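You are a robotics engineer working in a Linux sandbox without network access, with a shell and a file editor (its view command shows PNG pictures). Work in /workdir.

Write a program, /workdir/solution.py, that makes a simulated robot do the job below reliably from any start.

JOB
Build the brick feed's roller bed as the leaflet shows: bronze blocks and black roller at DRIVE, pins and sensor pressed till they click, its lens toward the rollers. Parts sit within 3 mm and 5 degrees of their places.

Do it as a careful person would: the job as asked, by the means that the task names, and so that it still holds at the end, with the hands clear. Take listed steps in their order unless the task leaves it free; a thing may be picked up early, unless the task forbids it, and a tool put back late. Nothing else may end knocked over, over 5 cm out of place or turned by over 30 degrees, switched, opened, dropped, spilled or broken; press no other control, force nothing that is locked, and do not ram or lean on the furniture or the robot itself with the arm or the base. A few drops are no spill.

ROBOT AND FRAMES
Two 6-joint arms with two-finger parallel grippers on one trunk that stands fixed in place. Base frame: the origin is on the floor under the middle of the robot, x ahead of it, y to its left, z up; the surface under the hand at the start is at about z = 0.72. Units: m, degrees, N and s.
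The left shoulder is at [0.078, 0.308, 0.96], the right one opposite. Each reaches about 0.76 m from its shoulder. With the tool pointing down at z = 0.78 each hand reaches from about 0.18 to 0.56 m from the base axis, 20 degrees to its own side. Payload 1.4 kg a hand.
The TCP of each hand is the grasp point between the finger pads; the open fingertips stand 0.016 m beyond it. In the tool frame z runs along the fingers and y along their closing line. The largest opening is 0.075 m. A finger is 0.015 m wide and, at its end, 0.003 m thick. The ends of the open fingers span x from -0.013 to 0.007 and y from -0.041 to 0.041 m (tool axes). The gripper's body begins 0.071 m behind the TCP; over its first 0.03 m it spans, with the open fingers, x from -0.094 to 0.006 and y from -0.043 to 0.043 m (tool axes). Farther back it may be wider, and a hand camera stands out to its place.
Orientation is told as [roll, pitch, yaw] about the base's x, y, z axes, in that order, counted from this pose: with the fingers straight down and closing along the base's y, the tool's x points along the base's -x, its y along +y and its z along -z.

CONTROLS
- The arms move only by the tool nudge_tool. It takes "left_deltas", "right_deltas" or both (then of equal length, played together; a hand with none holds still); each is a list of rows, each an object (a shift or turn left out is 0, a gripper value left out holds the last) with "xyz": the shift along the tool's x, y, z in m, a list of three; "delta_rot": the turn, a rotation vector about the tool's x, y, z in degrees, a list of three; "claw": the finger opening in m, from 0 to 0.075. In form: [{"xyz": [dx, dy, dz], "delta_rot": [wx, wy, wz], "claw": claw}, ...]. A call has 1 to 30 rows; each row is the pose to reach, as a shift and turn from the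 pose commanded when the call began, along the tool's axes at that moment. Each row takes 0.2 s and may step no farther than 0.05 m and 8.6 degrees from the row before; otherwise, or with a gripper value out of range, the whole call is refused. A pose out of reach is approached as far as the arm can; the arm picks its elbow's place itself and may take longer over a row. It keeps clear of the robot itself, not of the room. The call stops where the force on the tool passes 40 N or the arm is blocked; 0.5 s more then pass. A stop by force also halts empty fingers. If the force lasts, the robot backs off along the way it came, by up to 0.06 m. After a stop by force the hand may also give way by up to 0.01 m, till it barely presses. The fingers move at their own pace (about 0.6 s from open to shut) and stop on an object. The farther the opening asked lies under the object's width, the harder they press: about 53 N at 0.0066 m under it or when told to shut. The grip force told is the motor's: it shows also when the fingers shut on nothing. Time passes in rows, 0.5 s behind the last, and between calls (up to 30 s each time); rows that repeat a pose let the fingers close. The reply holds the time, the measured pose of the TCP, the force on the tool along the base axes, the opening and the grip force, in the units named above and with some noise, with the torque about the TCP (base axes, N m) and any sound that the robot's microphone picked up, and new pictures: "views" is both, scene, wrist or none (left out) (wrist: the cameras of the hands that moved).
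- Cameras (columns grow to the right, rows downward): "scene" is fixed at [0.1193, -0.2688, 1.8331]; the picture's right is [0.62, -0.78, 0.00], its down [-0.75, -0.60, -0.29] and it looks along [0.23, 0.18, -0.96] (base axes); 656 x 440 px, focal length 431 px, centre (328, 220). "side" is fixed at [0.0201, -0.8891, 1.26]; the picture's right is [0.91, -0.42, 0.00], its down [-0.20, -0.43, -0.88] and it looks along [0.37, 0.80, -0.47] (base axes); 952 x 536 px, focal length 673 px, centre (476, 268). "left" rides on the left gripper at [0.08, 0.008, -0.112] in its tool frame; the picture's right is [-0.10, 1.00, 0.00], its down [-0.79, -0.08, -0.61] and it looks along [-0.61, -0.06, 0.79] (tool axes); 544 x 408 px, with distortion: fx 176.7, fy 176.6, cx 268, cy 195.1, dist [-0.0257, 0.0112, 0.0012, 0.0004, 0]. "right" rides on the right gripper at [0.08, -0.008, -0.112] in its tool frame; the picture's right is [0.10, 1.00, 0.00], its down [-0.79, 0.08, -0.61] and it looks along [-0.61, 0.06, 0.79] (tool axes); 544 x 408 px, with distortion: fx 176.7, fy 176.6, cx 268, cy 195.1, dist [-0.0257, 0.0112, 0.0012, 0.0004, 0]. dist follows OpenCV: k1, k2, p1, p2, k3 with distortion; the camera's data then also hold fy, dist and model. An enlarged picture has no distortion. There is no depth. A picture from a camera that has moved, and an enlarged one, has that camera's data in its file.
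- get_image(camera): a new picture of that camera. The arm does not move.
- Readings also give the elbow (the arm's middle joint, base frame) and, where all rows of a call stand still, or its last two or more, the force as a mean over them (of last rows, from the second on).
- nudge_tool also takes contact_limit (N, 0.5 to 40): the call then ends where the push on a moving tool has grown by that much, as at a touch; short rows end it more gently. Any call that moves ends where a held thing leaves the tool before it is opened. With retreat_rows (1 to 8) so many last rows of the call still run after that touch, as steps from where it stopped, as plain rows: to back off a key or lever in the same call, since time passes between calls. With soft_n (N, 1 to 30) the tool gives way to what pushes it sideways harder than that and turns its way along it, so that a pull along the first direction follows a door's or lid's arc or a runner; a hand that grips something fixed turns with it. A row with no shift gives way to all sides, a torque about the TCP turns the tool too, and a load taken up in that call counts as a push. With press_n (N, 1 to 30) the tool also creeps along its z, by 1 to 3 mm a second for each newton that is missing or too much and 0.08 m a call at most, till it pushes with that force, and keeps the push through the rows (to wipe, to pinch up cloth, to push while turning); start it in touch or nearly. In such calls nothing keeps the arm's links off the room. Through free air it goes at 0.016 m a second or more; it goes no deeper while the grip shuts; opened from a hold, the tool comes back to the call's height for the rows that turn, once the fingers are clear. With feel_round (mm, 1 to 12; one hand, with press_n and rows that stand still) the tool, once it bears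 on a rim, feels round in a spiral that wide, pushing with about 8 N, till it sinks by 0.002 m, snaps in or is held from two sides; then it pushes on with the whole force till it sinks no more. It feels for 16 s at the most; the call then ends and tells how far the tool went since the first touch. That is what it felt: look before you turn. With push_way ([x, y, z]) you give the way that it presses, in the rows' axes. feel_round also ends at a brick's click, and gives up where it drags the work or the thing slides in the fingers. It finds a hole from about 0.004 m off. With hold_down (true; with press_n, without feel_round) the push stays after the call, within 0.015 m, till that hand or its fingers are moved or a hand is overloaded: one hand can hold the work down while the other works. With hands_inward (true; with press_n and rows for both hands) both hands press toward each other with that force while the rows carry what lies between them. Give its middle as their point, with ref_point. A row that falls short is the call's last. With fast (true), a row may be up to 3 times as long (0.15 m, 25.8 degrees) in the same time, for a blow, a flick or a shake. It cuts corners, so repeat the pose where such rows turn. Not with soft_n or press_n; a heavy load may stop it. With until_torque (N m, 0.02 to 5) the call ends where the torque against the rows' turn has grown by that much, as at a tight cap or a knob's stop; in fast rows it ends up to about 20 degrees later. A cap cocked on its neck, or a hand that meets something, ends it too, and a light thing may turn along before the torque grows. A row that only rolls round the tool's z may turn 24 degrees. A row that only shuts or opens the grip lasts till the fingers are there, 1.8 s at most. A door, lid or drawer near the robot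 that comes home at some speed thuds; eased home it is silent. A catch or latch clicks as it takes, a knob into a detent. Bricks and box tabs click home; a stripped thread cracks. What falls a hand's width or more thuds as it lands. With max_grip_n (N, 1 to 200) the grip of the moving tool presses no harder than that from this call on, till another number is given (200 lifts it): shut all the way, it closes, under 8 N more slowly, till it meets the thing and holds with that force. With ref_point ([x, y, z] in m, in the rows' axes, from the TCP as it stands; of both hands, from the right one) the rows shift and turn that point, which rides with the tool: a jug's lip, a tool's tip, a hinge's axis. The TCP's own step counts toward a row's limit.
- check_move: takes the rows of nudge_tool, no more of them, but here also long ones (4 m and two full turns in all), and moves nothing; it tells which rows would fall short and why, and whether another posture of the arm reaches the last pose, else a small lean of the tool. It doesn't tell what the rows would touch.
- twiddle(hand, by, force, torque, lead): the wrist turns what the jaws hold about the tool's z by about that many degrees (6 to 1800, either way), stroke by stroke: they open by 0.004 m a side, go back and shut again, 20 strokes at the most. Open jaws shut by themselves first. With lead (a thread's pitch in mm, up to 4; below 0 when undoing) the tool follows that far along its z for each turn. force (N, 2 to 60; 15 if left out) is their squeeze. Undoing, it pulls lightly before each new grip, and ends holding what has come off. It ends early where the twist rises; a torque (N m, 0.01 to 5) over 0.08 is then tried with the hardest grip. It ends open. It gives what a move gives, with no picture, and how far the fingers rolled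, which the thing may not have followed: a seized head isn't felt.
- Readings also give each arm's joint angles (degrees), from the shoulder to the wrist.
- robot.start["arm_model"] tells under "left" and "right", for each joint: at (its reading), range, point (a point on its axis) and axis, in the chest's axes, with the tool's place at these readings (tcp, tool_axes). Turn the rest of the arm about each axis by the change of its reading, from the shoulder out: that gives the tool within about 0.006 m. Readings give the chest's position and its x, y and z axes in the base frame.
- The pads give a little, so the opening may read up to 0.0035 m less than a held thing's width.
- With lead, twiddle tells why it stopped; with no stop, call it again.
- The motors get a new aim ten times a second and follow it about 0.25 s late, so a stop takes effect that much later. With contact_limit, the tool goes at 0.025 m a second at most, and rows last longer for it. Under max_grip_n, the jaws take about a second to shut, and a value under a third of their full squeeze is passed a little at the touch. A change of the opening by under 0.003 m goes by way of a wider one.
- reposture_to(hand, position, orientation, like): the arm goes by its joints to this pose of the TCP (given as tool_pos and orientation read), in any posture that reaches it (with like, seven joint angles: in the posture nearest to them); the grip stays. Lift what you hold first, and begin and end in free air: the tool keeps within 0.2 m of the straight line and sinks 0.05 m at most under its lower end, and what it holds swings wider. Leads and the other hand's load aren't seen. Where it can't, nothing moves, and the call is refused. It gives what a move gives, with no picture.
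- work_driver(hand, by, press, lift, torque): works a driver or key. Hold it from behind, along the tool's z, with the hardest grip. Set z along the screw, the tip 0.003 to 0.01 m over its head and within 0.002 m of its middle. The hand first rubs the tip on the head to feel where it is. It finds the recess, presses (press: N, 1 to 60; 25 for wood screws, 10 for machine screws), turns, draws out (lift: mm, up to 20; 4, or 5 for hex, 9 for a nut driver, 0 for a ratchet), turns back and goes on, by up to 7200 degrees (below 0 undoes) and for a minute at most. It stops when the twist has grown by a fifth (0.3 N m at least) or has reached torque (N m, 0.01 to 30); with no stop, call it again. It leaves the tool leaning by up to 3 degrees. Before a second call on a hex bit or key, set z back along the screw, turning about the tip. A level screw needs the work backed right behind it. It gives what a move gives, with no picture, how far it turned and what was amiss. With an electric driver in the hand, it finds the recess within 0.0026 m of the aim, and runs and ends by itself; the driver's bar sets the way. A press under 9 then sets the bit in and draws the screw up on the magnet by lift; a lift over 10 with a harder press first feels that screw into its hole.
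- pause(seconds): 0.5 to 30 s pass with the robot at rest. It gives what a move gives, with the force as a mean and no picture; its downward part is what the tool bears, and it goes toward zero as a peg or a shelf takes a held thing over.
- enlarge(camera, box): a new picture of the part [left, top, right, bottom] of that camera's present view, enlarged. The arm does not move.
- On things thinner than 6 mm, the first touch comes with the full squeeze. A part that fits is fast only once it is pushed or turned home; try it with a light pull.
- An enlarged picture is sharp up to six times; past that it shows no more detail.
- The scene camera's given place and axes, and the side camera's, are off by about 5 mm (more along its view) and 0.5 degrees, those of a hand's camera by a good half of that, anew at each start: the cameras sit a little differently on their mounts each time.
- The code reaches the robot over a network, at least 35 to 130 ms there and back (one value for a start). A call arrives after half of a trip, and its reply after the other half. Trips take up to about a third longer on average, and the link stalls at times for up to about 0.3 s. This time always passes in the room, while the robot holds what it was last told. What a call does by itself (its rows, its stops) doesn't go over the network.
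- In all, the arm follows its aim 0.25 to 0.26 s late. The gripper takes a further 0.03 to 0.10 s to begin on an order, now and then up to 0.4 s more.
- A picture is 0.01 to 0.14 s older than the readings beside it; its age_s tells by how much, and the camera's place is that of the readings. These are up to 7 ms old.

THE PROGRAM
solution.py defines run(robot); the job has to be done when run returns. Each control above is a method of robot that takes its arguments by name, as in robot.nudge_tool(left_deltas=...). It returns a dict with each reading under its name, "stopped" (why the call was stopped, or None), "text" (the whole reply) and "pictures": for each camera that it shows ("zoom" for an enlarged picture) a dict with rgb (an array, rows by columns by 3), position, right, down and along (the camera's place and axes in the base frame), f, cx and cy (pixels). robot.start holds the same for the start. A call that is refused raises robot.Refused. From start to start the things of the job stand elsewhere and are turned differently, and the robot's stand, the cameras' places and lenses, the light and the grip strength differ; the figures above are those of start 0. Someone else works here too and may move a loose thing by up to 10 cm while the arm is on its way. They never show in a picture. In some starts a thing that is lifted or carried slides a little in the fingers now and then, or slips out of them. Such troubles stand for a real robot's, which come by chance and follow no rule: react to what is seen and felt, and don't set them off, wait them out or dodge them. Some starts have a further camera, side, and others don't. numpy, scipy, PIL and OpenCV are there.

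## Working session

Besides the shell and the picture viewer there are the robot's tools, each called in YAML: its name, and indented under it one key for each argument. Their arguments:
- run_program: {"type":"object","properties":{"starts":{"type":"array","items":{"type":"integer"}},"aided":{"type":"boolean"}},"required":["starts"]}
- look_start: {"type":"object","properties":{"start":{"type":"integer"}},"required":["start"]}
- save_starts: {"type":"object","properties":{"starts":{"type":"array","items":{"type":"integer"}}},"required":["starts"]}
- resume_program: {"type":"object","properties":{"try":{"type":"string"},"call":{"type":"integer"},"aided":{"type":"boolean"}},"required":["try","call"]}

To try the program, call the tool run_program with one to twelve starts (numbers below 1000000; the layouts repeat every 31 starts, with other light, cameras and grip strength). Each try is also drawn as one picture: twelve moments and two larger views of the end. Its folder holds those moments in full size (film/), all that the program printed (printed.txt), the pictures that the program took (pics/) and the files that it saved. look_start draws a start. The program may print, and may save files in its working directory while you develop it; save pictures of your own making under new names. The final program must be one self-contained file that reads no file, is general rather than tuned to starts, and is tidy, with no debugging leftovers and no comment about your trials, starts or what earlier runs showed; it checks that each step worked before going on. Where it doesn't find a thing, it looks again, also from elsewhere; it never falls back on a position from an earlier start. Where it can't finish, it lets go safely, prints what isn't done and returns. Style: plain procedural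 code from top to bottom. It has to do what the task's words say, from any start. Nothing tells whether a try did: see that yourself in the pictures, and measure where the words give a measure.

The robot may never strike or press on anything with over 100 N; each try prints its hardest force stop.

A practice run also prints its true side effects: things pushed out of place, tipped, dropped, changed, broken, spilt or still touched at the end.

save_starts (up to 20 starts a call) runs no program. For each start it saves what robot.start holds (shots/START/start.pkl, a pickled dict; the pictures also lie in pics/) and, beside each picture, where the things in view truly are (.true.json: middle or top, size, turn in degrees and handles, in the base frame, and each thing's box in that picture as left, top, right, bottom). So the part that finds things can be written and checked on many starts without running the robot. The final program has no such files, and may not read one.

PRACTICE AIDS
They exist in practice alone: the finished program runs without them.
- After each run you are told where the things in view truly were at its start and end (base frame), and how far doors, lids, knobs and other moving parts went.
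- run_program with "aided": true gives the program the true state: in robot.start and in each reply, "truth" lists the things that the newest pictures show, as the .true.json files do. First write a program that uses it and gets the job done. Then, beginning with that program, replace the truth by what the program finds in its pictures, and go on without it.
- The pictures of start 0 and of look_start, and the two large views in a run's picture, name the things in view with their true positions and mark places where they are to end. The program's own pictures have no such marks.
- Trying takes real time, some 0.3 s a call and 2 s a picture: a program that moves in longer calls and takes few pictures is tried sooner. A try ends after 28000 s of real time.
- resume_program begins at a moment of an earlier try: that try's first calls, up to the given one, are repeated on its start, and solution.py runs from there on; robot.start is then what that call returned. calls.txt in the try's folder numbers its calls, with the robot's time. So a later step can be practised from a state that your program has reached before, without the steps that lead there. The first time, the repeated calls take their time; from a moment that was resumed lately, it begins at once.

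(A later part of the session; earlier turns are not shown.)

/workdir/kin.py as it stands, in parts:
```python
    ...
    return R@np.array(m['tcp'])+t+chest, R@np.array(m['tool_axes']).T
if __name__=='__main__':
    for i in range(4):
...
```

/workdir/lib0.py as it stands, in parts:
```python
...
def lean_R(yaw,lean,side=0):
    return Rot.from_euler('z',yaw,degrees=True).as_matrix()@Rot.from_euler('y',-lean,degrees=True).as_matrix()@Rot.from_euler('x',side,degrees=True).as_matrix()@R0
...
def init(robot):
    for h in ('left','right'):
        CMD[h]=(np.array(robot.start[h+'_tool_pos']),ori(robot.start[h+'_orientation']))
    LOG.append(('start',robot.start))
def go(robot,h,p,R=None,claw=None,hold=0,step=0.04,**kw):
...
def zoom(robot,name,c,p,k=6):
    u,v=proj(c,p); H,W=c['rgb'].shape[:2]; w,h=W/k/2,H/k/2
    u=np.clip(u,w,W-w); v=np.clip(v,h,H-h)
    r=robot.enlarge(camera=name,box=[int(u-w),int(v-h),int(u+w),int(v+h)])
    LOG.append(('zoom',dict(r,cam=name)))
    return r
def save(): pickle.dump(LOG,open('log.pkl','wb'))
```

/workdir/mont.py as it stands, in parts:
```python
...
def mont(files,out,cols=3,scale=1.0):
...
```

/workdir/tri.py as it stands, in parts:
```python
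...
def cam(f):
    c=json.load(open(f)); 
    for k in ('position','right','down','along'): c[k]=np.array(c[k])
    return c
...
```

View /workdir/pics/a.png

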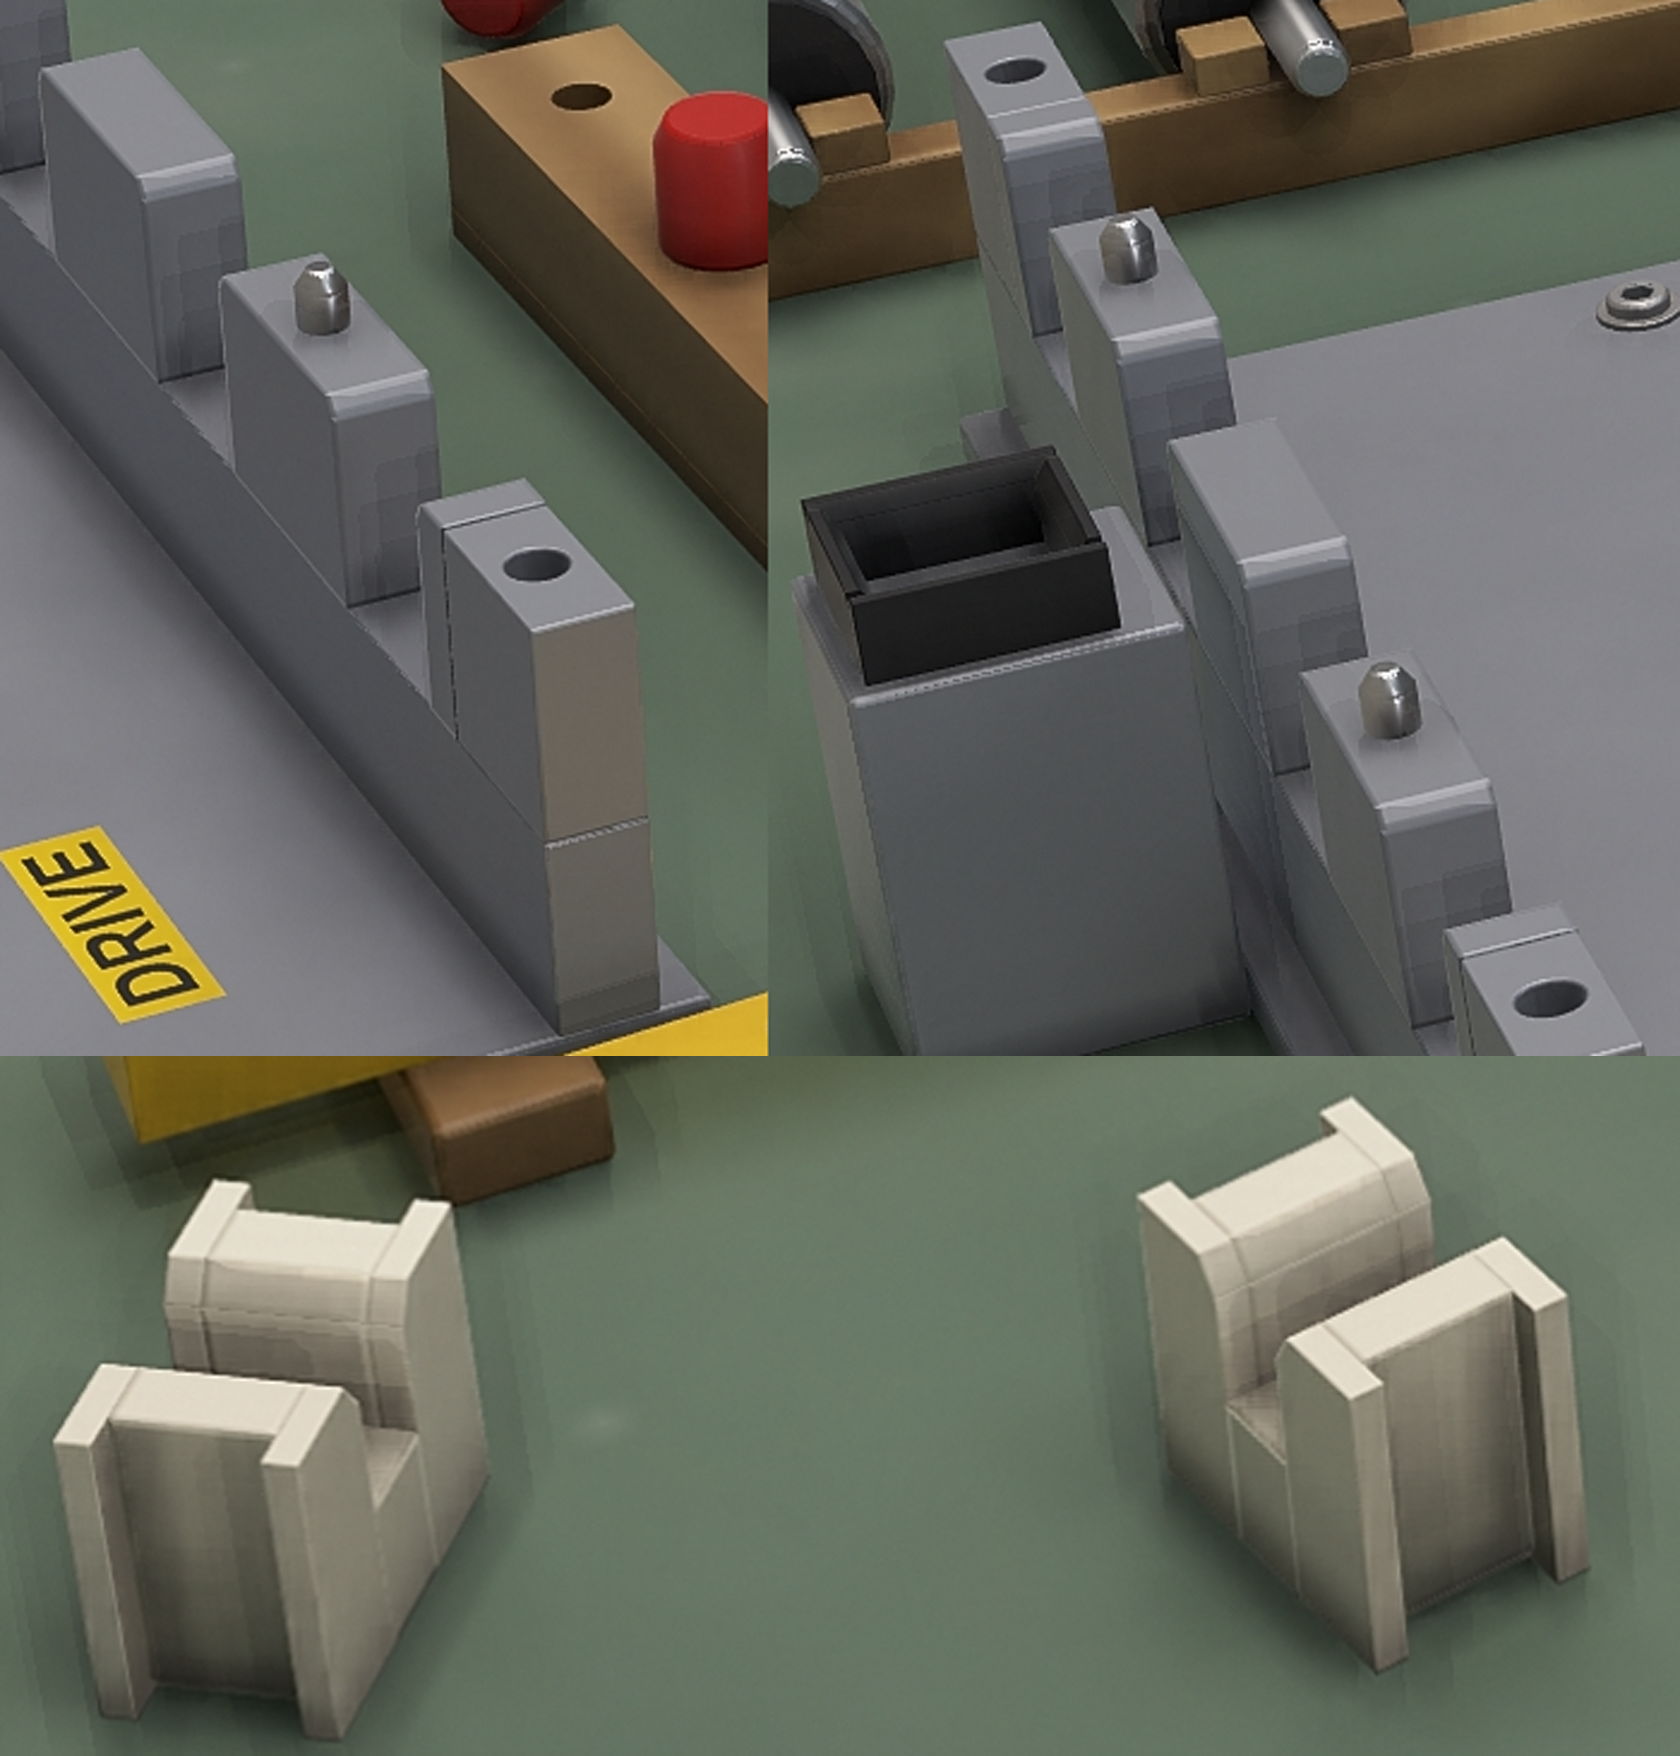

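```bash
cd /workdir; mkdir -p src; cat > src/geo.py <<'EOF'
import itertools

import cv2
import numpy as np
from scipy.spatial import ConvexHull
from scipy.spatial.transform import Rotation

MM = 0.001
DEG = np.pi / 180
EX, EY, EZ = np.eye(3)


# ------------------------------------------------------------------ poses

def pose(position=(0, 0, 0), axes=np.eye(3)):
    T = np.eye(4)
    T[:3, :3], T[:3, 3] = axes, position
    return T


def turn(axis, degrees):
    return pose(axes=Rotation.from_rotvec(np.asarray(axis, float) * degrees * DEG).as_matrix())


def shift(x=0.0, y=0.0, z=0.0):
    """A shift given in millimetres."""
    return pose(np.array([x, y, z], float) * MM)


def inverse(T):
    return pose(-T[:3, :3].T @ T[:3, 3], T[:3, :3].T)


def carry(T, points):
    return np.asarray(points) @ T[:3, :3].T + T[:3, 3]


def twist_pose(twist):
    return pose(twist[:3], Rotation.from_rotvec(twist[3:]).as_matrix())


def pose_twist(T):
    return np.r_[T[:3, 3], Rotation.from_matrix(T[:3, :3]).as_rotvec()]


def unit(v):
    return v / (np.linalg.norm(v, axis=-1, keepdims=True) + 1e-12)


# ------------------------------------------------------------------ shapes (in millimetres)

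def box(x, y, z):
    return np.array(list(itertools.product(x, y, z)), float)


def rod(profile, axis=2, at=(0, 0, 0), sides=24):
    """A turned piece from (place along the axis, radius) pairs."""
    a = np.arange(sides) * 2 * np.pi / sides
    points = np.vstack([np.c_[r * np.cos(a), r * np.sin(a), np.full(sides, h)] for h, r in profile])
    return np.roll(points, axis + 1, axis=1) + at


def ring(x, y, z, radius, sides=12):
    a = np.arange(sides + 1) * 2 * np.pi / sides
    return np.c_[x + radius * np.cos(a), y + radius * np.sin(a), np.full(sides + 1, z)]


def depth_in(shape, points):
    """Distance of points from each convex piece of a shape; below zero inside."""
    return np.maximum.reduceat(points @ shape["planes"][:, :3].T + shape["planes"][:, 3], shape["first"], axis=1)


def make_shape(pieces, lines=(), step=2.0, edges=True):
    """Convex pieces and drawn lines, with sample points along every edge that can show."""
    planes, first, rows = [], [], []
    for piece in pieces:
        hull = ConvexHull(piece * MM)
        first.append(sum(map(len, planes)))
        planes.append(hull.equations[np.unique(np.round(hull.equations, 5), axis=0, return_index=True)[1]])
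        for face, others in enumerate(hull.neighbors if edges else ()):
            for corner, other in enumerate(others):
                n1, n2 = hull.equations[face, :3], hull.equations[other, :3]
                if other > face and n1 @ n2 < 0.9999:
                    rows.append((*hull.points[np.delete(hull.simplices[face], corner)], n1, n2, False))
    for line in lines:
        rows += [(a * MM, b * MM, EZ, EZ, True) for a, b in zip(line[:-1], line[1:])]
    shape = {"planes": np.vstack(planes), "first": np.array(first), "pieces": [p * MM for p in pieces]}
    corners = np.vstack(shape["pieces"])
    shape["middle"] = (corners.min(0) + corners.max(0)) / 2
    shape["radius"] = np.linalg.norm(corners - shape["middle"], axis=1).max()
    if not edges:
        return shape
    samples = []
    for a, b, n1, n2, drawn in rows:
        count = max(1, int(np.linalg.norm(b - a) / (step * MM)))
        samples += [np.r_[a + (b - a) * (k + 0.5) / count, unit(b - a), n1, n2, drawn] for k in range(count)]
    s = np.array(samples)
    points, tangent, n1, n2, drawn = s[:, :3], s[:, 3:6], s[:, 6:9], s[:, 9:12], s[:, 12] > 0
    rounded = (n1 * n2).sum(1) > np.cos(33 * DEG)
    across = np.cross(tangent, n1)
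    filled = sum(depth_in(shape, points + 0.2 * MM * (np.cos(a) * n1 + np.sin(a) * across)).min(1) < 0
                 for a in (np.arange(16) + 0.31) * np.pi / 8)
    keep = drawn | np.where(rounded, filled <= 8, (filled != 8) & (filled < 15))
    shape.update(points=points[keep], tangent=tangent[keep], n1=n1[keep], n2=n2[keep], rounded=(rounded & ~drawn)[keep])
    return shape


def hidden(eye, points, things):
    """Which points one of the (shape, pose) things hides from the eye."""
    out = np.zeros(len(points), bool)
    for shape, T in things:
        back = inverse(T)
        e, p = carry(back, eye), carry(back, points)
        way = unit(e - p)
        to_middle = shape["middle"] - p
        near = np.flatnonzero(~out & (np.linalg.norm(np.cross(to_middle, way), axis=1) < shape["radius"]))
        if not len(near):
            continue
        normal, offset = shape["planes"][:, :3], shape["planes"][:, 3] + 0.05 * MM
        gap, rate = (p[near] + 0.4 * MM * way[near]) @ normal.T + offset, (e - p[near]) @ normal.T
        t = -gap / np.where(np.abs(rate) < 1e-12, 1e-12, rate)
        enter = np.maximum.reduceat(np.where(rate < 0, t, 0), shape["first"], axis=1)
        leave = np.minimum.reduceat(np.where(rate >= 0, t, 1), shape["first"], axis=1)
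        out[near] = (np.maximum(enter, 0) < np.minimum(leave, 1)).any(1)
    return out
EOF
cat > src/see.py <<'EOF'


# ------------------------------------------------------------------ pictures

def camera_pose(picture):
    u, _, vt = np.linalg.svd(np.c_[picture["right"], picture["down"], picture["along"]])
    return pose(picture["position"], u @ vt)


def make_view(picture, T=None):
    """A picture with the pose T that its camera is believed to have."""
    return {"rgb": picture["rgb"], "T": camera_pose(picture) if T is None else T, "dist": picture.get("dist"),
            "f": np.array([picture["f"], picture.get("fy", picture["f"])]),
            "c": np.array([picture["cx"], picture["cy"]]) - 0.5, "memo": {}}


def project(view, points):
    q = carry(inverse(view["T"]), points)
    xy = q[..., :2] / np.maximum(q[..., 2:], 1e-3)
    if view["dist"] is not None:
        k1, k2, p1, p2 = view["dist"][:4]
        x, y = np.moveaxis(np.clip(xy, -3, 3), -1, 0)
        r2 = x * x + y * y
        radial = 1 + k1 * r2 + k2 * r2 * r2
        xy = np.stack([x * radial + 2 * p1 * x * y + p2 * (r2 + 2 * x * x),
                       y * radial + p1 * (r2 + 2 * y * y) + 2 * p2 * x * y], -1)
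    return xy * view["f"] + view["c"]


def on_level(view, pixels, z):
    """Where the rays through pixels of an undistorted view meet the level z."""
    xy = (np.asarray(pixels, float) - view["c"]) / view["f"]
    rays = np.concatenate([xy, np.ones_like(xy[..., :1])], -1) @ view["T"][:3, :3].T
    return view["T"][:3, 3] + rays * (z - view["T"][2, 3]) / rays[..., 2:]


def in_view(view, uv, margin=3):
    h, w = view["rgb"].shape[:2]
    return (uv[..., 0] > margin) & (uv[..., 0] < w - 1 - margin) & (uv[..., 1] > margin) & (uv[..., 1] < h - 1 - margin)


def sample(image, uv):
    uv = uv.astype(np.float32)
    return cv2.remap(image, uv[..., 0], uv[..., 1], cv2.INTER_LINEAR, borderMode=cv2.BORDER_REPLICATE)


def tones(view):
    """The picture on a scale where dark and bright edges weigh alike."""
    if "tones" not in view["memo"]:
        view["memo"]["tones"] = 100 * np.log(cv2.GaussianBlur(view["rgb"].astype(np.float32), (0, 0), 0.7) + 60)
    return view["memo"]["tones"]


def edge_distances(view):
    """For each of 12 directions, how far each pixel is from an edge that runs that way."""
    if "edges" not in view["memo"]:
        image = tones(view)
        gx, gy = cv2.Sobel(image, cv2.CV_32F, 1, 0) / 8, cv2.Sobel(image, cv2.CV_32F, 0, 1) / 8
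        angle = 0.5 * np.arctan2(2 * (gx * gy).mean(2), (gx * gx - gy * gy).mean(2))
        size = np.sqrt((gx * gx + gy * gy).mean(2))
        floor = max(1.2, 2.6 * np.median(size))
        thin = cv2.Canny((50 * size * np.cos(angle)).astype(np.int16), (50 * size * np.sin(angle)).astype(np.int16),
                         50 * floor, 75 * floor, L2gradient=True) > 0
        maps = [cv2.distanceTransform((~(thin & (np.abs(np.sin(angle - k * np.pi / 12)) < 0.29))).astype(np.uint8),
                                      cv2.DIST_L2, 3) for k in range(12)]
        view["memo"]["edges"] = np.minimum(np.array(maps), 100)
        view["memo"]["floor"] = floor
    return view["memo"]["edges"]


def outline(view, shape, T, others, most=600):
    """The visible edge points of a shape at T: their indices, pixels, picture normals and pixel motion per twist."""
    eye = view["T"][:3, 3]
    to_eye = carry(inverse(T), eye) - shape["points"]
    show = ~shape["rounded"] | ((to_eye * shape["n1"]).sum(1) * (to_eye * shape["n2"]).sum(1) < 0)
    show &= np.abs((unit(to_eye) * shape["tangent"]).sum(1)) < 0.97
    world = carry(T, shape["points"])
    show &= in_view(view, project(view, world)) & ((world - eye) @ view["T"][:3, 2] > 0.02)
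    index = np.flatnonzero(show)
    if len(index) > 3 * most:
        index = np.sort(np.random.default_rng(0).choice(index, 3 * most, replace=False))
    index = index[~hidden(eye, world[index], [(shape, T)] + list(others))]
    index = index[np.linspace(0, len(index) - 1, min(most, len(index))).astype(int)]
    local, world = shape["points"][index], world[index]
    uv = project(view, world)
    slope = np.stack([(project(view, world + 1e-4 * axis) - uv) / 1e-4 for axis in T[:3, :3].T], -1)
    along = unit(np.einsum("nij,nj->ni", slope, shape["tangent"][index]))
    return {"index": index, "uv": uv, "normal": np.c_[-along[:, 1], along[:, 0]], "local": local,
            "motion": np.concatenate([slope, np.cross(local[:, None, :], slope)], 2)}


def edge_offsets(view, line, reach):
    """Offsets and strengths of the edges found along each normal of an outline."""
    edge_distances(view)
    steps = np.arange(-reach - 1, reach + 1.1, 0.5)
    normal = line["normal"]
    grid = line["uv"][:, None, :] + steps[None, :, None] * normal[:, None, :]
    along = np.c_[normal[:, 1], -normal[:, 0]][:, None, :]
    profile = sum(sample(tones(view), grid + k * along) for k in (-1.0, 0.0, 1.0)) / 3
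    size = np.sqrt(((profile[:, 2:] - profile[:, :-2]) ** 2).mean(2))
    a, b, c = size[:, :-2], size[:, 1:-1], size[:, 2:]
    peak = (b >= a) & (b > c) & (b > view["memo"]["floor"])
    offset = steps[2:-2] + 0.25 * (a - c) / np.minimum(a - 2 * b + c, -1e-6) * peak
    return offset, peak * b / (b + 4)
EOF
cat > fitdims.py <<'EOF'
exec(open('src/geo.py').read()); exec(open('src/see.py').read())
import json,pickle
def load(f):
    c=json.load(open(f[:-4]+'.json')); c['rgb']=cv2.imread(f)[:,:,::-1].copy(); return make_view(c)
def draw(view,things,others=(),scale=1.5,col=(0,0,255),im=None):
    if im is None: im=cv2.resize(view['rgb'][:,:,::-1].copy(),None,fx=scale,fy=scale,interpolation=cv2.INTER_CUBIC)
    for k,(s,T) in enumerate(things):
        l=outline(view,s,T,list(others)+[t for j,t in enumerate(things) if j!=k],3000)
        for u in l['uv']:
            x,y=np.round((u+.5)*scale-.5).astype(int); im[y,x]=col
    return im
def pfit(views,build,P,free,T0s,sig=(6,4,3,2,1.5,1,1),step=2.0,planar=False):
    """fit dims (shared) and one pose per group; views: list of (view,group)"""
    P=dict(P); Ts=dict(T0s); groups=sorted(Ts)
    for s in sig:
        sh=make_shape(*build(P),step=step)
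        pcs,lines=build(P); V=np.vstack(list(pcs)+list(lines))*MM
        dV=[(np.vstack(sum(map(list,build({**P,k:P[k]+0.01})),[]))*MM-V)/0.01 for k in free]
        # motion of sample: from the nearest collinear vertices
        D=np.zeros((len(sh['points']),3,len(free)))
        for i,(p,t) in enumerate(zip(sh['points'],sh['tangent'])):
            r=V-p; al=r@t; on=np.linalg.norm(r-al[:,None]*t,axis=1)<1e-7
            a=np.flatnonzero(on&(al>0)); b=np.flatnonzero(on&(al<0))
            a=a[np.argmin(al[a])]; b=b[np.argmax(al[b])]; w=-al[b]/(al[a]-al[b])
            for j in range(len(free)): D[i,:,j]=w*dV[j][a]+(1-w)*dV[j][b]
        n=6*len(groups)+len(free); rows=[]
        for v,g in views:
            l=outline(v,sh,Ts[g],[],2500); off,st=edge_offsets(v,l,int(3*s)+1)
            J=np.zeros((len(off),n)); k=6*groups.index(g)
            m=np.einsum('ni,nij->nj',l['normal'],l['motion']); J[:,k:k+6]=m
            J[:,6*len(groups):]=np.einsum('ni,nij->nj',m[:,:3],D[l['index']])
            rows.append((J,off,st))
        J,off,st=[np.vstack(x) for x in zip(*rows)]
        x=np.zeros(n); pr=np.r_[np.tile([1/.01**2]*3+[1/.03**2]*3,len(groups)),np.full(len(free),1/1.**2)]
        for it in range(10):
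            w=st*np.exp(-0.5*((off-(J@x)[:,None])/s)**2); W=w.sum(1); y=(w*off).sum(1)/(W+1e-9); W=W/(W+0.15)/s**2
            x=np.linalg.solve(J.T@(J*W[:,None])+np.diag(pr),J.T@(W*y))
        for k,g in enumerate(groups): Ts[g]=Ts[g]@twist_pose(x[6*k:6*k+6])
        for j,k in enumerate(free): P[k]+=x[6*len(groups)+j]
        print(s,'inl',np.round((W*s*s>0.4).mean(),2),{k:round(float(P[k]),2) for k in free})
    return P,Ts,make_shape(*build(P),step=step/2)
def frame(P):
    g=type('G',(),P)
    pcs=[box((-g.px,g.px),(-g.py,g.py),(0,g.pz))]; lines=[]
    for s in (-1,1):
        x=(s*g.wx-g.t/2,s*g.wx+g.t/2)
        pcs.append(box(x,(-g.L,g.L),(g.pz,g.sb)))
        for y0,y1,c0,c1 in [(-g.L,-g.s2-g.sw/2,0,1),(-g.s2+g.sw/2,-g.s1-g.sw/2,1,1),(-g.s1+g.sw/2,g.s1-g.sw/2,1,1),(g.s1+g.sw/2,g.s2-g.sw/2,1,1),(g.s2+g.sw/2,g.L,1,0)]:
            pcs.append(np.vstack([box(x,(y0,y1),(g.sb,g.H-g.cz)),box(x,(y0+c0*g.cy,y1-c1*g.cy),(g.H,))]))
        for e in (-1,1):
            lines.append(ring(s*g.wx,e*g.hy,g.H,g.hr))
            pcs.append(rod([(g.H,g.dr),(g.d1,g.dr),(g.d2,g.dr2)],at=(s*g.wx,e*g.dy,0),sides=12))
    pcs.append(box((g.q0,g.q1),(-g.qy,g.qy),(0,g.qz)))
    pcs.append(box((g.k0,g.k1),(-g.ky,g.ky),(g.qz,g.kz)))
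    return pcs,lines
if __name__=='__main__':
    P=dict(px=82,py=135,pz=4,wx=70,t=11.5,L=134,sb=28,s1=30,s2=90,sw=24.5,H=54,cy=1.5,cz=2,hy=122,hr=3.3,dr=3,d1=59,d2=62,dr2=1.5,dy=60,q0=78,q1=116,qy=16,qz=48,k0=87,k1=114,ky=14,kz=59)
    views=[(load(f'runs/003_start3/pics/{k:03d}_zoom.png'),0) for k in (5,6,7)]+[(load(f'runs/004_start3/pics/{k:03d}_zoom.png'),1) for k in (1,2,3)]
    T=pose((0.5187,-0.0622,0.7215))
    P1,Ts,sh=pfit(views,frame,P,[],{0:T,1:T},sig=(6,4,3))
    P,Ts,sh=pfit(views,frame,P,[k for k in P if k not in('hy',)],Ts,sig=(4,3,3,2,2,1.5,1.5,1,1,1))
    print(Ts)
    pickle.dump((P,Ts),open('frameP.pkl','wb'))
    from mont import mont
    mont([draw(v,[(sh,Ts[g])],scale=1.5 if g==0 else 1.05) for v,g in (views[0],views[1],views[3],views[5])],'pics/a.png',2)
EOF
python3 fitdims.py | tail -12
```

```text
1 inl 0.96 {'px': 81.58, 'py': 134.75, 'pz': 1.57, 'wx': 69.88, 't': 11.67, 'L': 134.83, 'sb': 25.64, 's1': 29.98, 's2': 89.92, 'sw': 24.84, 'H': 51.74, 'cy': 1.42, 'cz': 1.88, 'hr': 3.49, 'dr': 2.79, 'd1': 59.43, 'd2': 59.35, 'dr2': 0.17, 'dy': 60.01, 'q0': 75.79, 'q1': 117.81, 'qy': 13.43, 'qz': 44.99, 'k0': 88.49, 'k1': 115.16, 'ky': 13.38, 'kz': 55.89}
{0: array([[ 0.99997145,  0.00442245, -0.00612701,  0.51903744],
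       [-0.00443746,  0.99998718, -0.0024382 , -0.06277465],
       [ 0.00611615,  0.00246532,  0.99997826,  0.72626615],
       [ 0.        ,  0.        ,  0.        ,  1.        ]]), 1: array([[ 9.99982634e-01,  1.88197912e-03,  5.58484229e-03,
         5.17980482e-01],
       [-1.87768684e-03,  9.99997938e-01, -7.73702323e-04,
        -5.97797395e-02],
       [-5.58628687e-03,  7.63202302e-04,  9.99984105e-01,
         7.24343233e-01],
       [ 0.00000000e+00,  0.00000000e+00,  0.00000000e+00,
         1.00000000e+00]])}
```

View /workdir/pics/a.png

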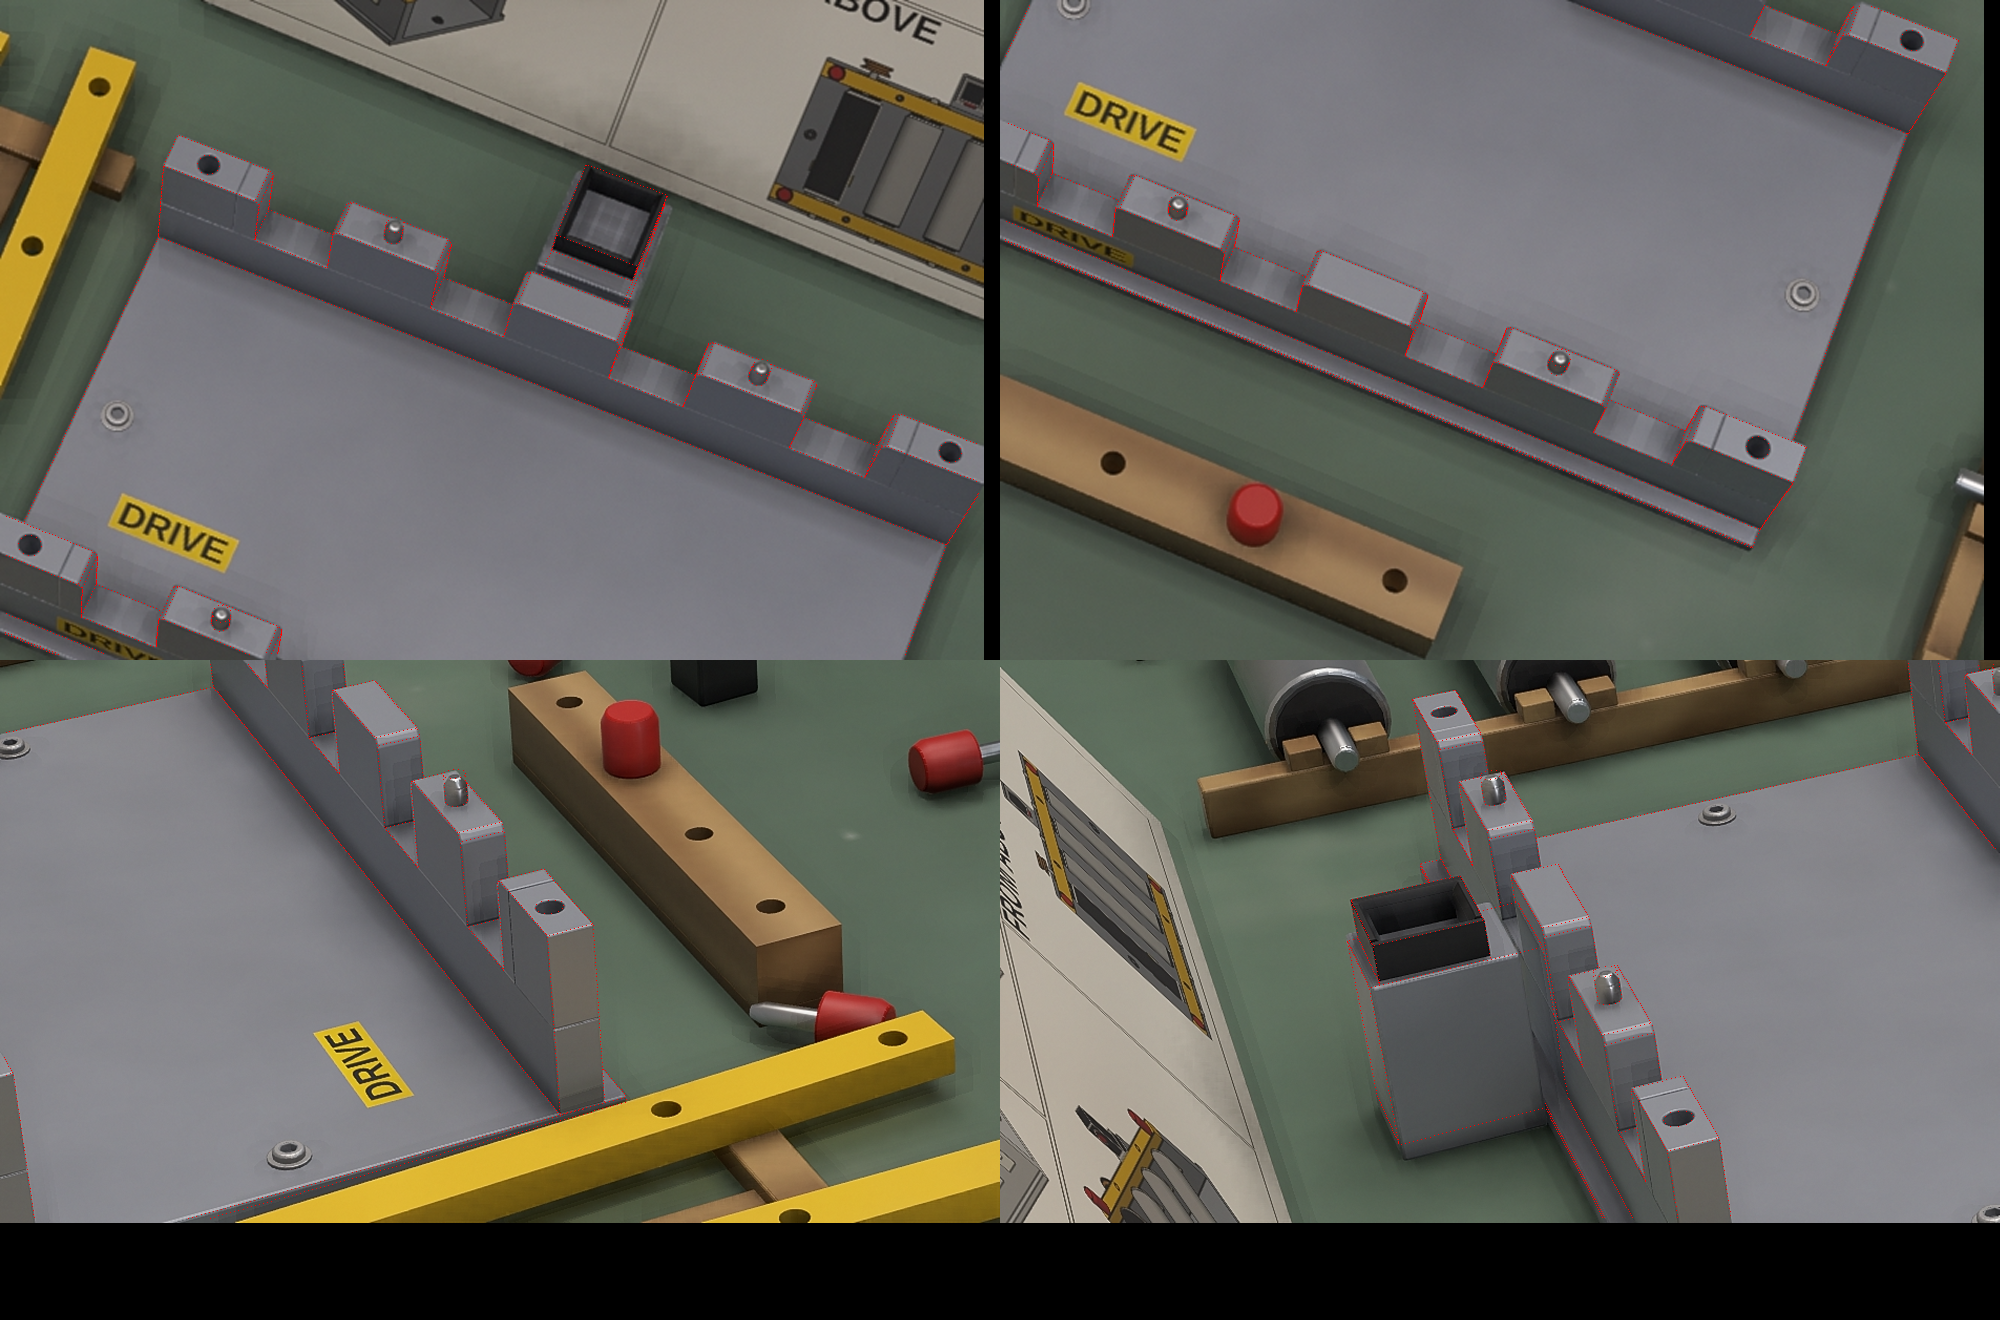

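```bash
cd /workdir; cat lib0.py > solution.py; cat >> solution.py <<'EOF'
import time
def ik(hand,p,R):
    s=1 if hand=='left' else -1
    w=np.array(p)-0.1663*R[:,2]-0.044*R[:,0]-np.array([0.06,0.3*s,0.96])
    az=np.arctan2(w[1],w[0]); er=np.array([np.cos(az),np.sin(az),0]); et=np.array([-np.sin(az),np.cos(az),0]); ez=np.array([0,0,1.])
    z=R[:,2]; side=np.arcsin(np.clip(z@et,-1,1)); pitch=np.arctan2(z@er,z[2])%(2*np.pi)
    r=w@er-0.02-0.074*np.sin(pitch); h=w[2]-0.074*np.cos(pitch)
    d=np.hypot(r,h); a,b=0.264,np.hypot(0.245,0.06)
    c=(d*d-a*a-b*b)/(2*a*b)
    bend=np.arccos(np.clip(c,-1,1))
    q2=np.arctan2(r,h)-np.arctan2(b*np.sin(bend),a+b*np.cos(bend)); q4=bend+np.arctan2(0.06,0.245)
    x0=np.cos(pitch)*er-np.sin(pitch)*ez
    y0=np.cross(z,x0)
    roll=np.arctan2(R[:,0]@y0,R[:,0]@x0)
    q=np.degrees([-s*az,q2,0,q4,pitch-q2-q4,np.pi/2+s*side,-s*roll])
    return q,a+b-d
def run(robot):
    init(robot); t0=time.time()
    d=[t for t in robot.start['truth'] if 'drive' in t['name']][0]['centre']
    F=np.array([d[0]+0.11,d[1]+0.271,0.72]); LOG.append(('F',F))
    P=robot.start['pictures']; rng=np.random.default_rng(1)
    for h,s in (('left',1),('right',-1)): go(robot,h,(0.28,0.42*s,0.97),lean_R(0,0))
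    for p in [(0,0.07,0.03),(0,-0.07,0.03),(0,-0.265,0.02),(-0.15,0,0),(0,0.2,0)]: zoom(robot,'scene',P['scene'],F+p,5 if abs(p[1])<0.1 else 4)
    for h,s in (('right',-1),('left',1)):
        n=0
        while n<22:
            p=F+[rng.uniform(-0.12,0.05),rng.uniform(-0.12,0.12),rng.uniform(0.11,0.14)]
            R=lean_R(rng.uniform(-80,80) if n%2 else rng.uniform(-20,20),rng.uniform(0,42),rng.uniform(-10,10))
            q,m=ik(h,p,R)
            if m<0.01 or abs(q[6])>110 or abs(q[4])>85: continue
            go(robot,h,p,R,views='wrist',hold=2); n+=1
            if n%11==0:
                for dd in ([0,0,-2],[0,0,-2],[0,0,-2],[0,0,-2],[0,0,-2],[0,0,2],[0,0,2],[0,0,2],[0,0,2],[0,0,2],[0,0,2],[0,1,0],[0,1,0],[0,1,0],[0,1,0],[0,-1,0],[0,-1,0],[0,-1,0],[0,-1,0],[0,-1,0]):
                    p=p+np.array(dd)*0.001; go(robot,h,p,R)
                go(robot,h,p,R,views='wrist',hold=2)
        print('real',time.time()-t0)
        if h=='right':
            p=np.array([0.38,-0.15,0.88])
            for yaw,cl in ((25,0.075),(-65,0.075),(-65,0.0),(25,0.0),(25,0.03)):
                r=go(robot,h,p,lean_R(yaw,0),claw=cl,hold=4,views='wrist')
                zoom(robot,'side',P['side'],p+[0,0,0.06],3); zoom(robot,'side',P['side'],p+[0,0,0.03],6)
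                zoom(robot,h,r['pictures'][h],p,4)
        go(robot,h,(0.28,0.42*s,0.97),lean_R(0,0))
    save()
EOF
```

```text
(no output)
```

run_program:
  starts: [3,17]
  aided: true

```text
start 3: the program ran to its end; ended at 183 s after 157 calls; force stops 0; side effects: none; picture: runs/005_start3/film.png
truly, at the start (base frame, m): bronze bearing block middle [0.249, 0.157, 0.733], turned -130.0 degrees; bronze bearing block middle [0.309, 0.127, 0.733], turned 2.0 degrees; nylon bearing block middle [0.433, 0.256, 0.733], turned 109.0 degrees; nylon bearing block middle [0.434, 0.207, 0.733], turned -84.0 degrees; nylon bearing block middle [0.682, 0.32, 0.733], turned -23.0 degrees; nylon bearing block middle [0.556, 0.24, 0.733], turned -79.0 degrees; nylon bearing block middle [0.632, 0.301, 0.733], turned 69.0 degrees; nylon bearing block middle [0.629, 0.21, 0.733], turned 53.0 degrees; drive roller middle [0.41, -0.331, 0.74], turned 180.0 degrees; steel roller middle [0.477, -0.325, 0.74], turned 180.0 degrees; steel roller middle [0.543, -0.325, 0.74], turned 180.0 degrees; steel roller middle [0.61, -0.325, 0.74], turned 180.0 degrees; keeper bar middle [0.492, 0.158, 0.733], turned -1.0 degrees; keeper bar middle [0.499, 0.105, 0.733], turned 3.0 degrees; lock pin middle [0.383, 0.068, 0.728], turned 45.0 degrees; lock pin middle [0.28, -0.043, 0.728], turned 87.0 degrees
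truly, at the end (base frame, m): bronze bearing block middle [0.249, 0.157, 0.733], turned -130.0 degrees; bronze bearing block middle [0.309, 0.127, 0.733], turned 2.0 degrees; nylon bearing block middle [0.433, 0.256, 0.733], turned 109.0 degrees; nylon bearing block middle [0.434, 0.207, 0.733], turned -84.0 degrees; nylon bearing block middle [0.682, 0.32, 0.733], turned -23.0 degrees; nylon bearing block middle [0.556, 0.24, 0.733], turned -79.0 degrees; nylon bearing block middle [0.632, 0.301, 0.733], turned 69.0 degrees; nylon bearing block middle [0.629, 0.21, 0.733], turned 53.0 degrees; drive roller middle [0.41, -0.331, 0.74], turned 180.0 degrees; steel roller middle [0.477, -0.325, 0.74], turned 180.0 degrees; steel roller middle [0.543, -0.325, 0.74], turned 180.0 degrees; steel roller middle [0.61, -0.325, 0.74], turned 180.0 degrees; keeper bar middle [0.492, 0.158, 0.733], turned -1.0 degrees; keeper bar middle [0.499, 0.105, 0.733], turned 3.0 degrees; lock pin middle [0.383, 0.068, 0.728], turned 45.0 degrees; lock pin middle [0.28, -0.043, 0.728], turned 87.0 degrees
, 51.9, 0.0, 63.5, 45.0, 105.4, 35.3]
left t 169.3 cmd [ 0.4235 -0.0782  0.842 ] err mm [-1.8  2.5 -9.3] deg [0.8 0.4 0.1] F [-1.1, 1.4, -0.5] w 0.0748 None [48.3, 51.9, 0.0, 63.4, 45.2, 105.4, 35.3]
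left t 170.0 cmd [ 0.4235 -0.0782  0.844 ] err mm [ -2.1   3.  -10.8] deg [0.9 0.5 0.1] F [0.2, 0.6, -0.5] w 0.0748 None [48.2, 51.9, 0.0, 63.3, 45.5, 105.4, 35.3]
left t 170.8 cmd [ 0.4235 -0.0782  0.846 ] err mm [ -1.2   3.3 -10.5] deg [0.9 0.5 0.2] F [-1.6, 2.2, -0.9] w 0.0748 None [48.1, 51.9, 0.0, 62.9, 46.0, 105.4, 35.3]
left t 171.5 cmd [ 0.4235 -0.0782  0.848 ] err mm [ -1.8   2.6 -11.1] deg [0.9 0.5 0.1] F [-0.4, 0.7, -0.9] w 0.0748 None [48.2, 51.8, 0.0, 62.6, 46.3, 105.4, 35.3]
left t 172.3 cmd [ 0.4235 -0.0772  0.848 ] err mm [-1.2  2.1 -9.5] deg [0.8 0.4 0.2] F [0.3, -1.2, -0.2] w 0.0748 None [48.1, 51.6, 0.0, 62.7, 46.3, 105.4, 35.2]
left t 173.0 cmd [ 0.4235 -0.0762  0.848 ] err mm [-1.1  1.1 -7.2] deg [0.7 0.3 0.1] F [1.3, -2.6, -0.2] w 0.0748 None [48.1, 51.2, 0.0, 62.9, 46.3, 105.4, 35.2]
left t 173.8 cmd [ 0.4235 -0.0752  0.848 ] err mm [-1.1  0.1 -7.3] deg [0.7 0.3 0.1] F [1.3, -1.5, -0.1] w 0.0748 None [48.1, 51.2, 0.0, 62.9, 46.3, 105.4, 35.2]
left t 174.5 cmd [ 0.4235 -0.0742  0.848 ] err mm [-1.6  0.4 -6.8] deg [0.7 0.3 0.1] F [2.2, -2.1, 0.9] w 0.0748 None [48.1, 50.9, 0.0, 63.3, 46.2, 105.4, 35.2]
left t 175.3 cmd [ 0.4235 -0.0752  0.848 ] err mm [-1.7  1.3 -6.9] deg [0.7 0.3 0.1] F [0.7, -2.5, -0.1] w 0.0748 None [48.1, 50.9, 0.0, 63.3, 46.2, 105.4, 35.2]
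left t 176.0 cmd [ 0.4235 -0.0762  0.848 ] err mm [-1.9  2.  -6.9] deg [0.7 0.3 0.1] F [1.4, -0.6, -0.4] w 0.0748 None [48.1, 51.0, 0.0, 63.3, 46.2, 105.4, 35.2]
left t 176.8 cmd [ 0.4235 -0.0772  0.848 ] err mm [-2.   2.4 -6.3] deg [0.7 0.3 0.1] F [-0.8, 1.1, -0.5] w 0.0748 None [48.2, 51.0, 0.0, 63.0, 46.4, 105.4, 35.2]
left t 177.5 cmd [ 0.4235 -0.0782  0.848 ] err mm [-1.1  1.4 -4. ] deg [0.5 0.  0. ] F [-1.5, 1.9, -1.3] w 0.0748 None [48.3, 51.1, 0.0, 62.5, 46.6, 105.4, 35.3]
left t 178.3 cmd [ 0.4235 -0.0792  0.848 ] err mm [ 0.   1.3 -1.7] deg [ 0.3 -0.1  0. ] F [-1.2, 2.3, 0.0] w 0.0748 None [48.2, 51.1, 0.0, 62.0, 46.7, 105.4, 35.2]
left t 179.4 cmd [ 0.4235 -0.0792  0.848 ] err mm [-0.1  1.2 -1.5] deg [ 0.2 -0.1 -0. ] F [-1.0, 0.9, -1.0] w 0.0748 None [48.3, 51.1, 0.0, 62.0, 46.7, 105.4, 35.2]
real 214.71422743797302
left t 182.8 cmd [0.28 0.42 0.97] err mm [-1.9 -1.9 -1.6] deg [ 0.  -0.4  0.2] F [-0.5, -0.8, -1.8] w 0.0748 None [-24.4, 3.1, 0.0, 104.0, 72.6, 89.8, -24.2]

start 17: the program ran to its end; ended at 186 s after 157 calls; force stops 0; side effects: none; picture: runs/005_start17/film.png
truly, at the start (base frame, m): bronze bearing block middle [0.394, 0.222, 0.733], turned 0.0 degrees; bronze bearing block middle [0.303, 0.078, 0.733], turned 145.0 degrees; nylon bearing block middle [0.454, 0.143, 0.733], turned -20.0 degrees; nylon bearing block middle [0.595, 0.203, 0.733], turned -173.0 degrees; nylon bearing block middle [0.643, 0.239, 0.733], turned 96.0 degrees; nylon bearing block middle [0.53, 0.159, 0.733], turned 122.0 degrees; nylon bearing block middle [0.581, 0.273, 0.733], turned -155.0 degrees; nylon bearing block middle [0.692, 0.182, 0.733], turned -81.0 degrees; drive roller middle [0.41, -0.381, 0.74], turned 180.0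 degrees; steel roller middle [0.477, -0.375, 0.74], turned 180.0 degrees; steel roller middle [0.543, -0.375, 0.74], turned 180.0 degrees; steel roller middle [0.61, -0.375, 0.74], turned 180.0 degrees; keeper bar middle [0.51, 0.105, 0.733], turned 0.0 degrees; keeper bar middle [0.521, 0.062, 0.733], turned -1.0 degrees; lock pin middle [0.41, 0.006, 0.728], turned -169.0 degrees; lock pin middle [0.424, -0.081, 0.728], turned -142.0 degrees
truly, at the end (base frame, m): bronze bearing block middle [0.394, 0.222, 0.733], turned 0.0 degrees; bronze bearing block middle [0.303, 0.078, 0.733], turned 145.0 degrees; nylon bearing block middle [0.454, 0.143, 0.733], turned -20.0 degrees; nylon bearing block middle [0.595, 0.203, 0.733], turned -173.0 degrees; nylon bearing block middle [0.643, 0.239, 0.733], turned 96.0 degrees; nylon bearing block middle [0.53, 0.159, 0.733], turned 122.0 degrees; nylon bearing block middle [0.581, 0.273, 0.733], turned -155.0 degrees; nylon bearing block middle [0.692, 0.182, 0.733], turned -81.0 degrees; drive roller middle [0.41, -0.381, 0.74], turned 180.0 degrees; steel roller middle [0.477, -0.375, 0.74], turned 180.0 degrees; steel roller middle [0.543, -0.375, 0.74], turned 180.0 degrees; steel roller middle [0.61, -0.375, 0.74], turned 180.0 degrees; keeper bar middle [0.51, 0.105, 0.733], turned 0.0 degrees; keeper bar middle [0.521, 0.062, 0.733], turned -1.0 degrees; lock pin middle [0.41, 0.006, 0.728], turned -169.0 degrees; lock pin middle [0.424, -0.081, 0.728], turned -142.0 degrees
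.0, 66.3, 33.7, 120.7, 55.5]
left t 171.9 cmd [ 0.521  -0.0207  0.8342] err mm [-0.1  0.1  1.4] deg [ 0.2 -0.4 -0.3] F [-0.7, 0.9, 0.4] w 0.075 None [40.3, 52.4, 0.0, 66.3, 33.9, 120.7, 55.5]
left t 172.7 cmd [ 0.521  -0.0207  0.8362] err mm [-1.1  0.2 -0.8] deg [ 0.3 -0.2 -0.3] F [-0.4, 1.7, -0.6] w 0.075 None [40.4, 52.4, 0.0, 66.3, 34.2, 120.7, 55.5]
left t 173.4 cmd [ 0.521  -0.0207  0.8382] err mm [-0.5 -0.1 -0.2] deg [ 0.3 -0.2 -0.3] F [-2.0, 0.6, -0.5] w 0.075 None [40.3, 52.3, 0.0, 65.7, 34.8, 120.7, 55.5]
left t 174.2 cmd [ 0.521  -0.0207  0.8402] err mm [-1.3  0.7 -2.7] deg [ 0.5  0.  -0.3] F [-1.6, 1.2, 0.2] w 0.075 None [40.3, 52.3, 0.0, 65.7, 35.1, 120.7, 55.5]
left t 174.9 cmd [ 0.521  -0.0197  0.8402] err mm [-1.3 -0.4 -2.5] deg [ 0.5  0.  -0.3] F [-1.8, 0.5, 0.1] w 0.075 None [40.3, 52.3, 0.0, 65.7, 35.1, 120.7, 55.5]
left t 175.7 cmd [ 0.521  -0.0187  0.8402] err mm [-0.7 -0.9 -2.1] deg [ 0.5  0.  -0.2] F [0.5, -1.4, 0.0] w 0.075 None [40.3, 52.3, 0.0, 65.7, 35.1, 120.7, 55.5]
left t 176.5 cmd [ 0.521  -0.0177  0.8402] err mm [-1.2 -0.8 -3.7] deg [ 0.7  0.1 -0.2] F [1.8, -1.1, -1.4] w 0.075 None [40.2, 52.3, 0.0, 66.0, 35.0, 120.7, 55.5]
left t 177.2 cmd [ 0.521  -0.0167  0.8402] err mm [-1.7 -1.2 -4.4] deg [ 0.7  0.2 -0.2] F [1.0, -1.6, 0.0] w 0.075 None [40.2, 52.3, 0.0, 66.1, 35.0, 120.7, 55.5]
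left t 178.0 cmd [ 0.521  -0.0177  0.8402] err mm [-1.8 -0.4 -4.5] deg [ 0.7  0.2 -0.2] F [1.1, -2.3, -0.6] w 0.075 None [40.2, 52.3, 0.0, 66.1, 35.0, 120.7, 55.5]
left t 179.0 cmd [ 0.521  -0.0187  0.8402] err mm [-1.9  0.6 -4.6] deg [ 0.7  0.2 -0.2] F [-0.6, 0.2, -1.4] w 0.075 None [40.2, 52.3, 0.0, 66.1, 35.0, 120.7, 55.5]
left t 179.7 cmd [ 0.521  -0.0197  0.8402] err mm [-1.8  1.2 -3.6] deg [ 0.7  0.2 -0.2] F [-1.2, 0.7, -0.1] w 0.075 None [40.3, 52.3, 0.0, 65.9, 35.1, 120.7, 55.5]
left t 180.5 cmd [ 0.521  -0.0207  0.8402] err mm [-1.1  1.2 -2.1] deg [ 0.6  0.1 -0.3] F [-1.1, 1.6, -0.9] w 0.075 None [40.3, 52.3, 0.0, 65.7, 35.2, 120.7, 55.5]
left t 181.2 cmd [ 0.521  -0.0217  0.8402] err mm [-1.3  1.5 -2. ] deg [ 0.5  0.  -0.3] F [-0.9, 1.9, 0.7] w 0.075 None [40.4, 52.3, 0.0, 65.6, 35.2, 120.7, 55.6]
left t 182.4 cmd [ 0.521  -0.0217  0.8402] err mm [-1.2  1.4 -1.9] deg [ 0.5  0.  -0.3] F [-0.8, 1.2, -1.4] w 0.075 None [40.4, 52.3, 0.0, 65.6, 35.2, 120.7, 55.6]
real 213.09498262405396
left t 185.6 cmd [0.28 0.42 0.97] err mm [ 0.  -0.3 -0.2] deg [ 0.2 -0.2  0.3] F [-1.3, -1.3, -0.5] w 0.075 None [-24.4, 3.7, 0.0, 103.0, 73.0, 90.1, -24.1]
```

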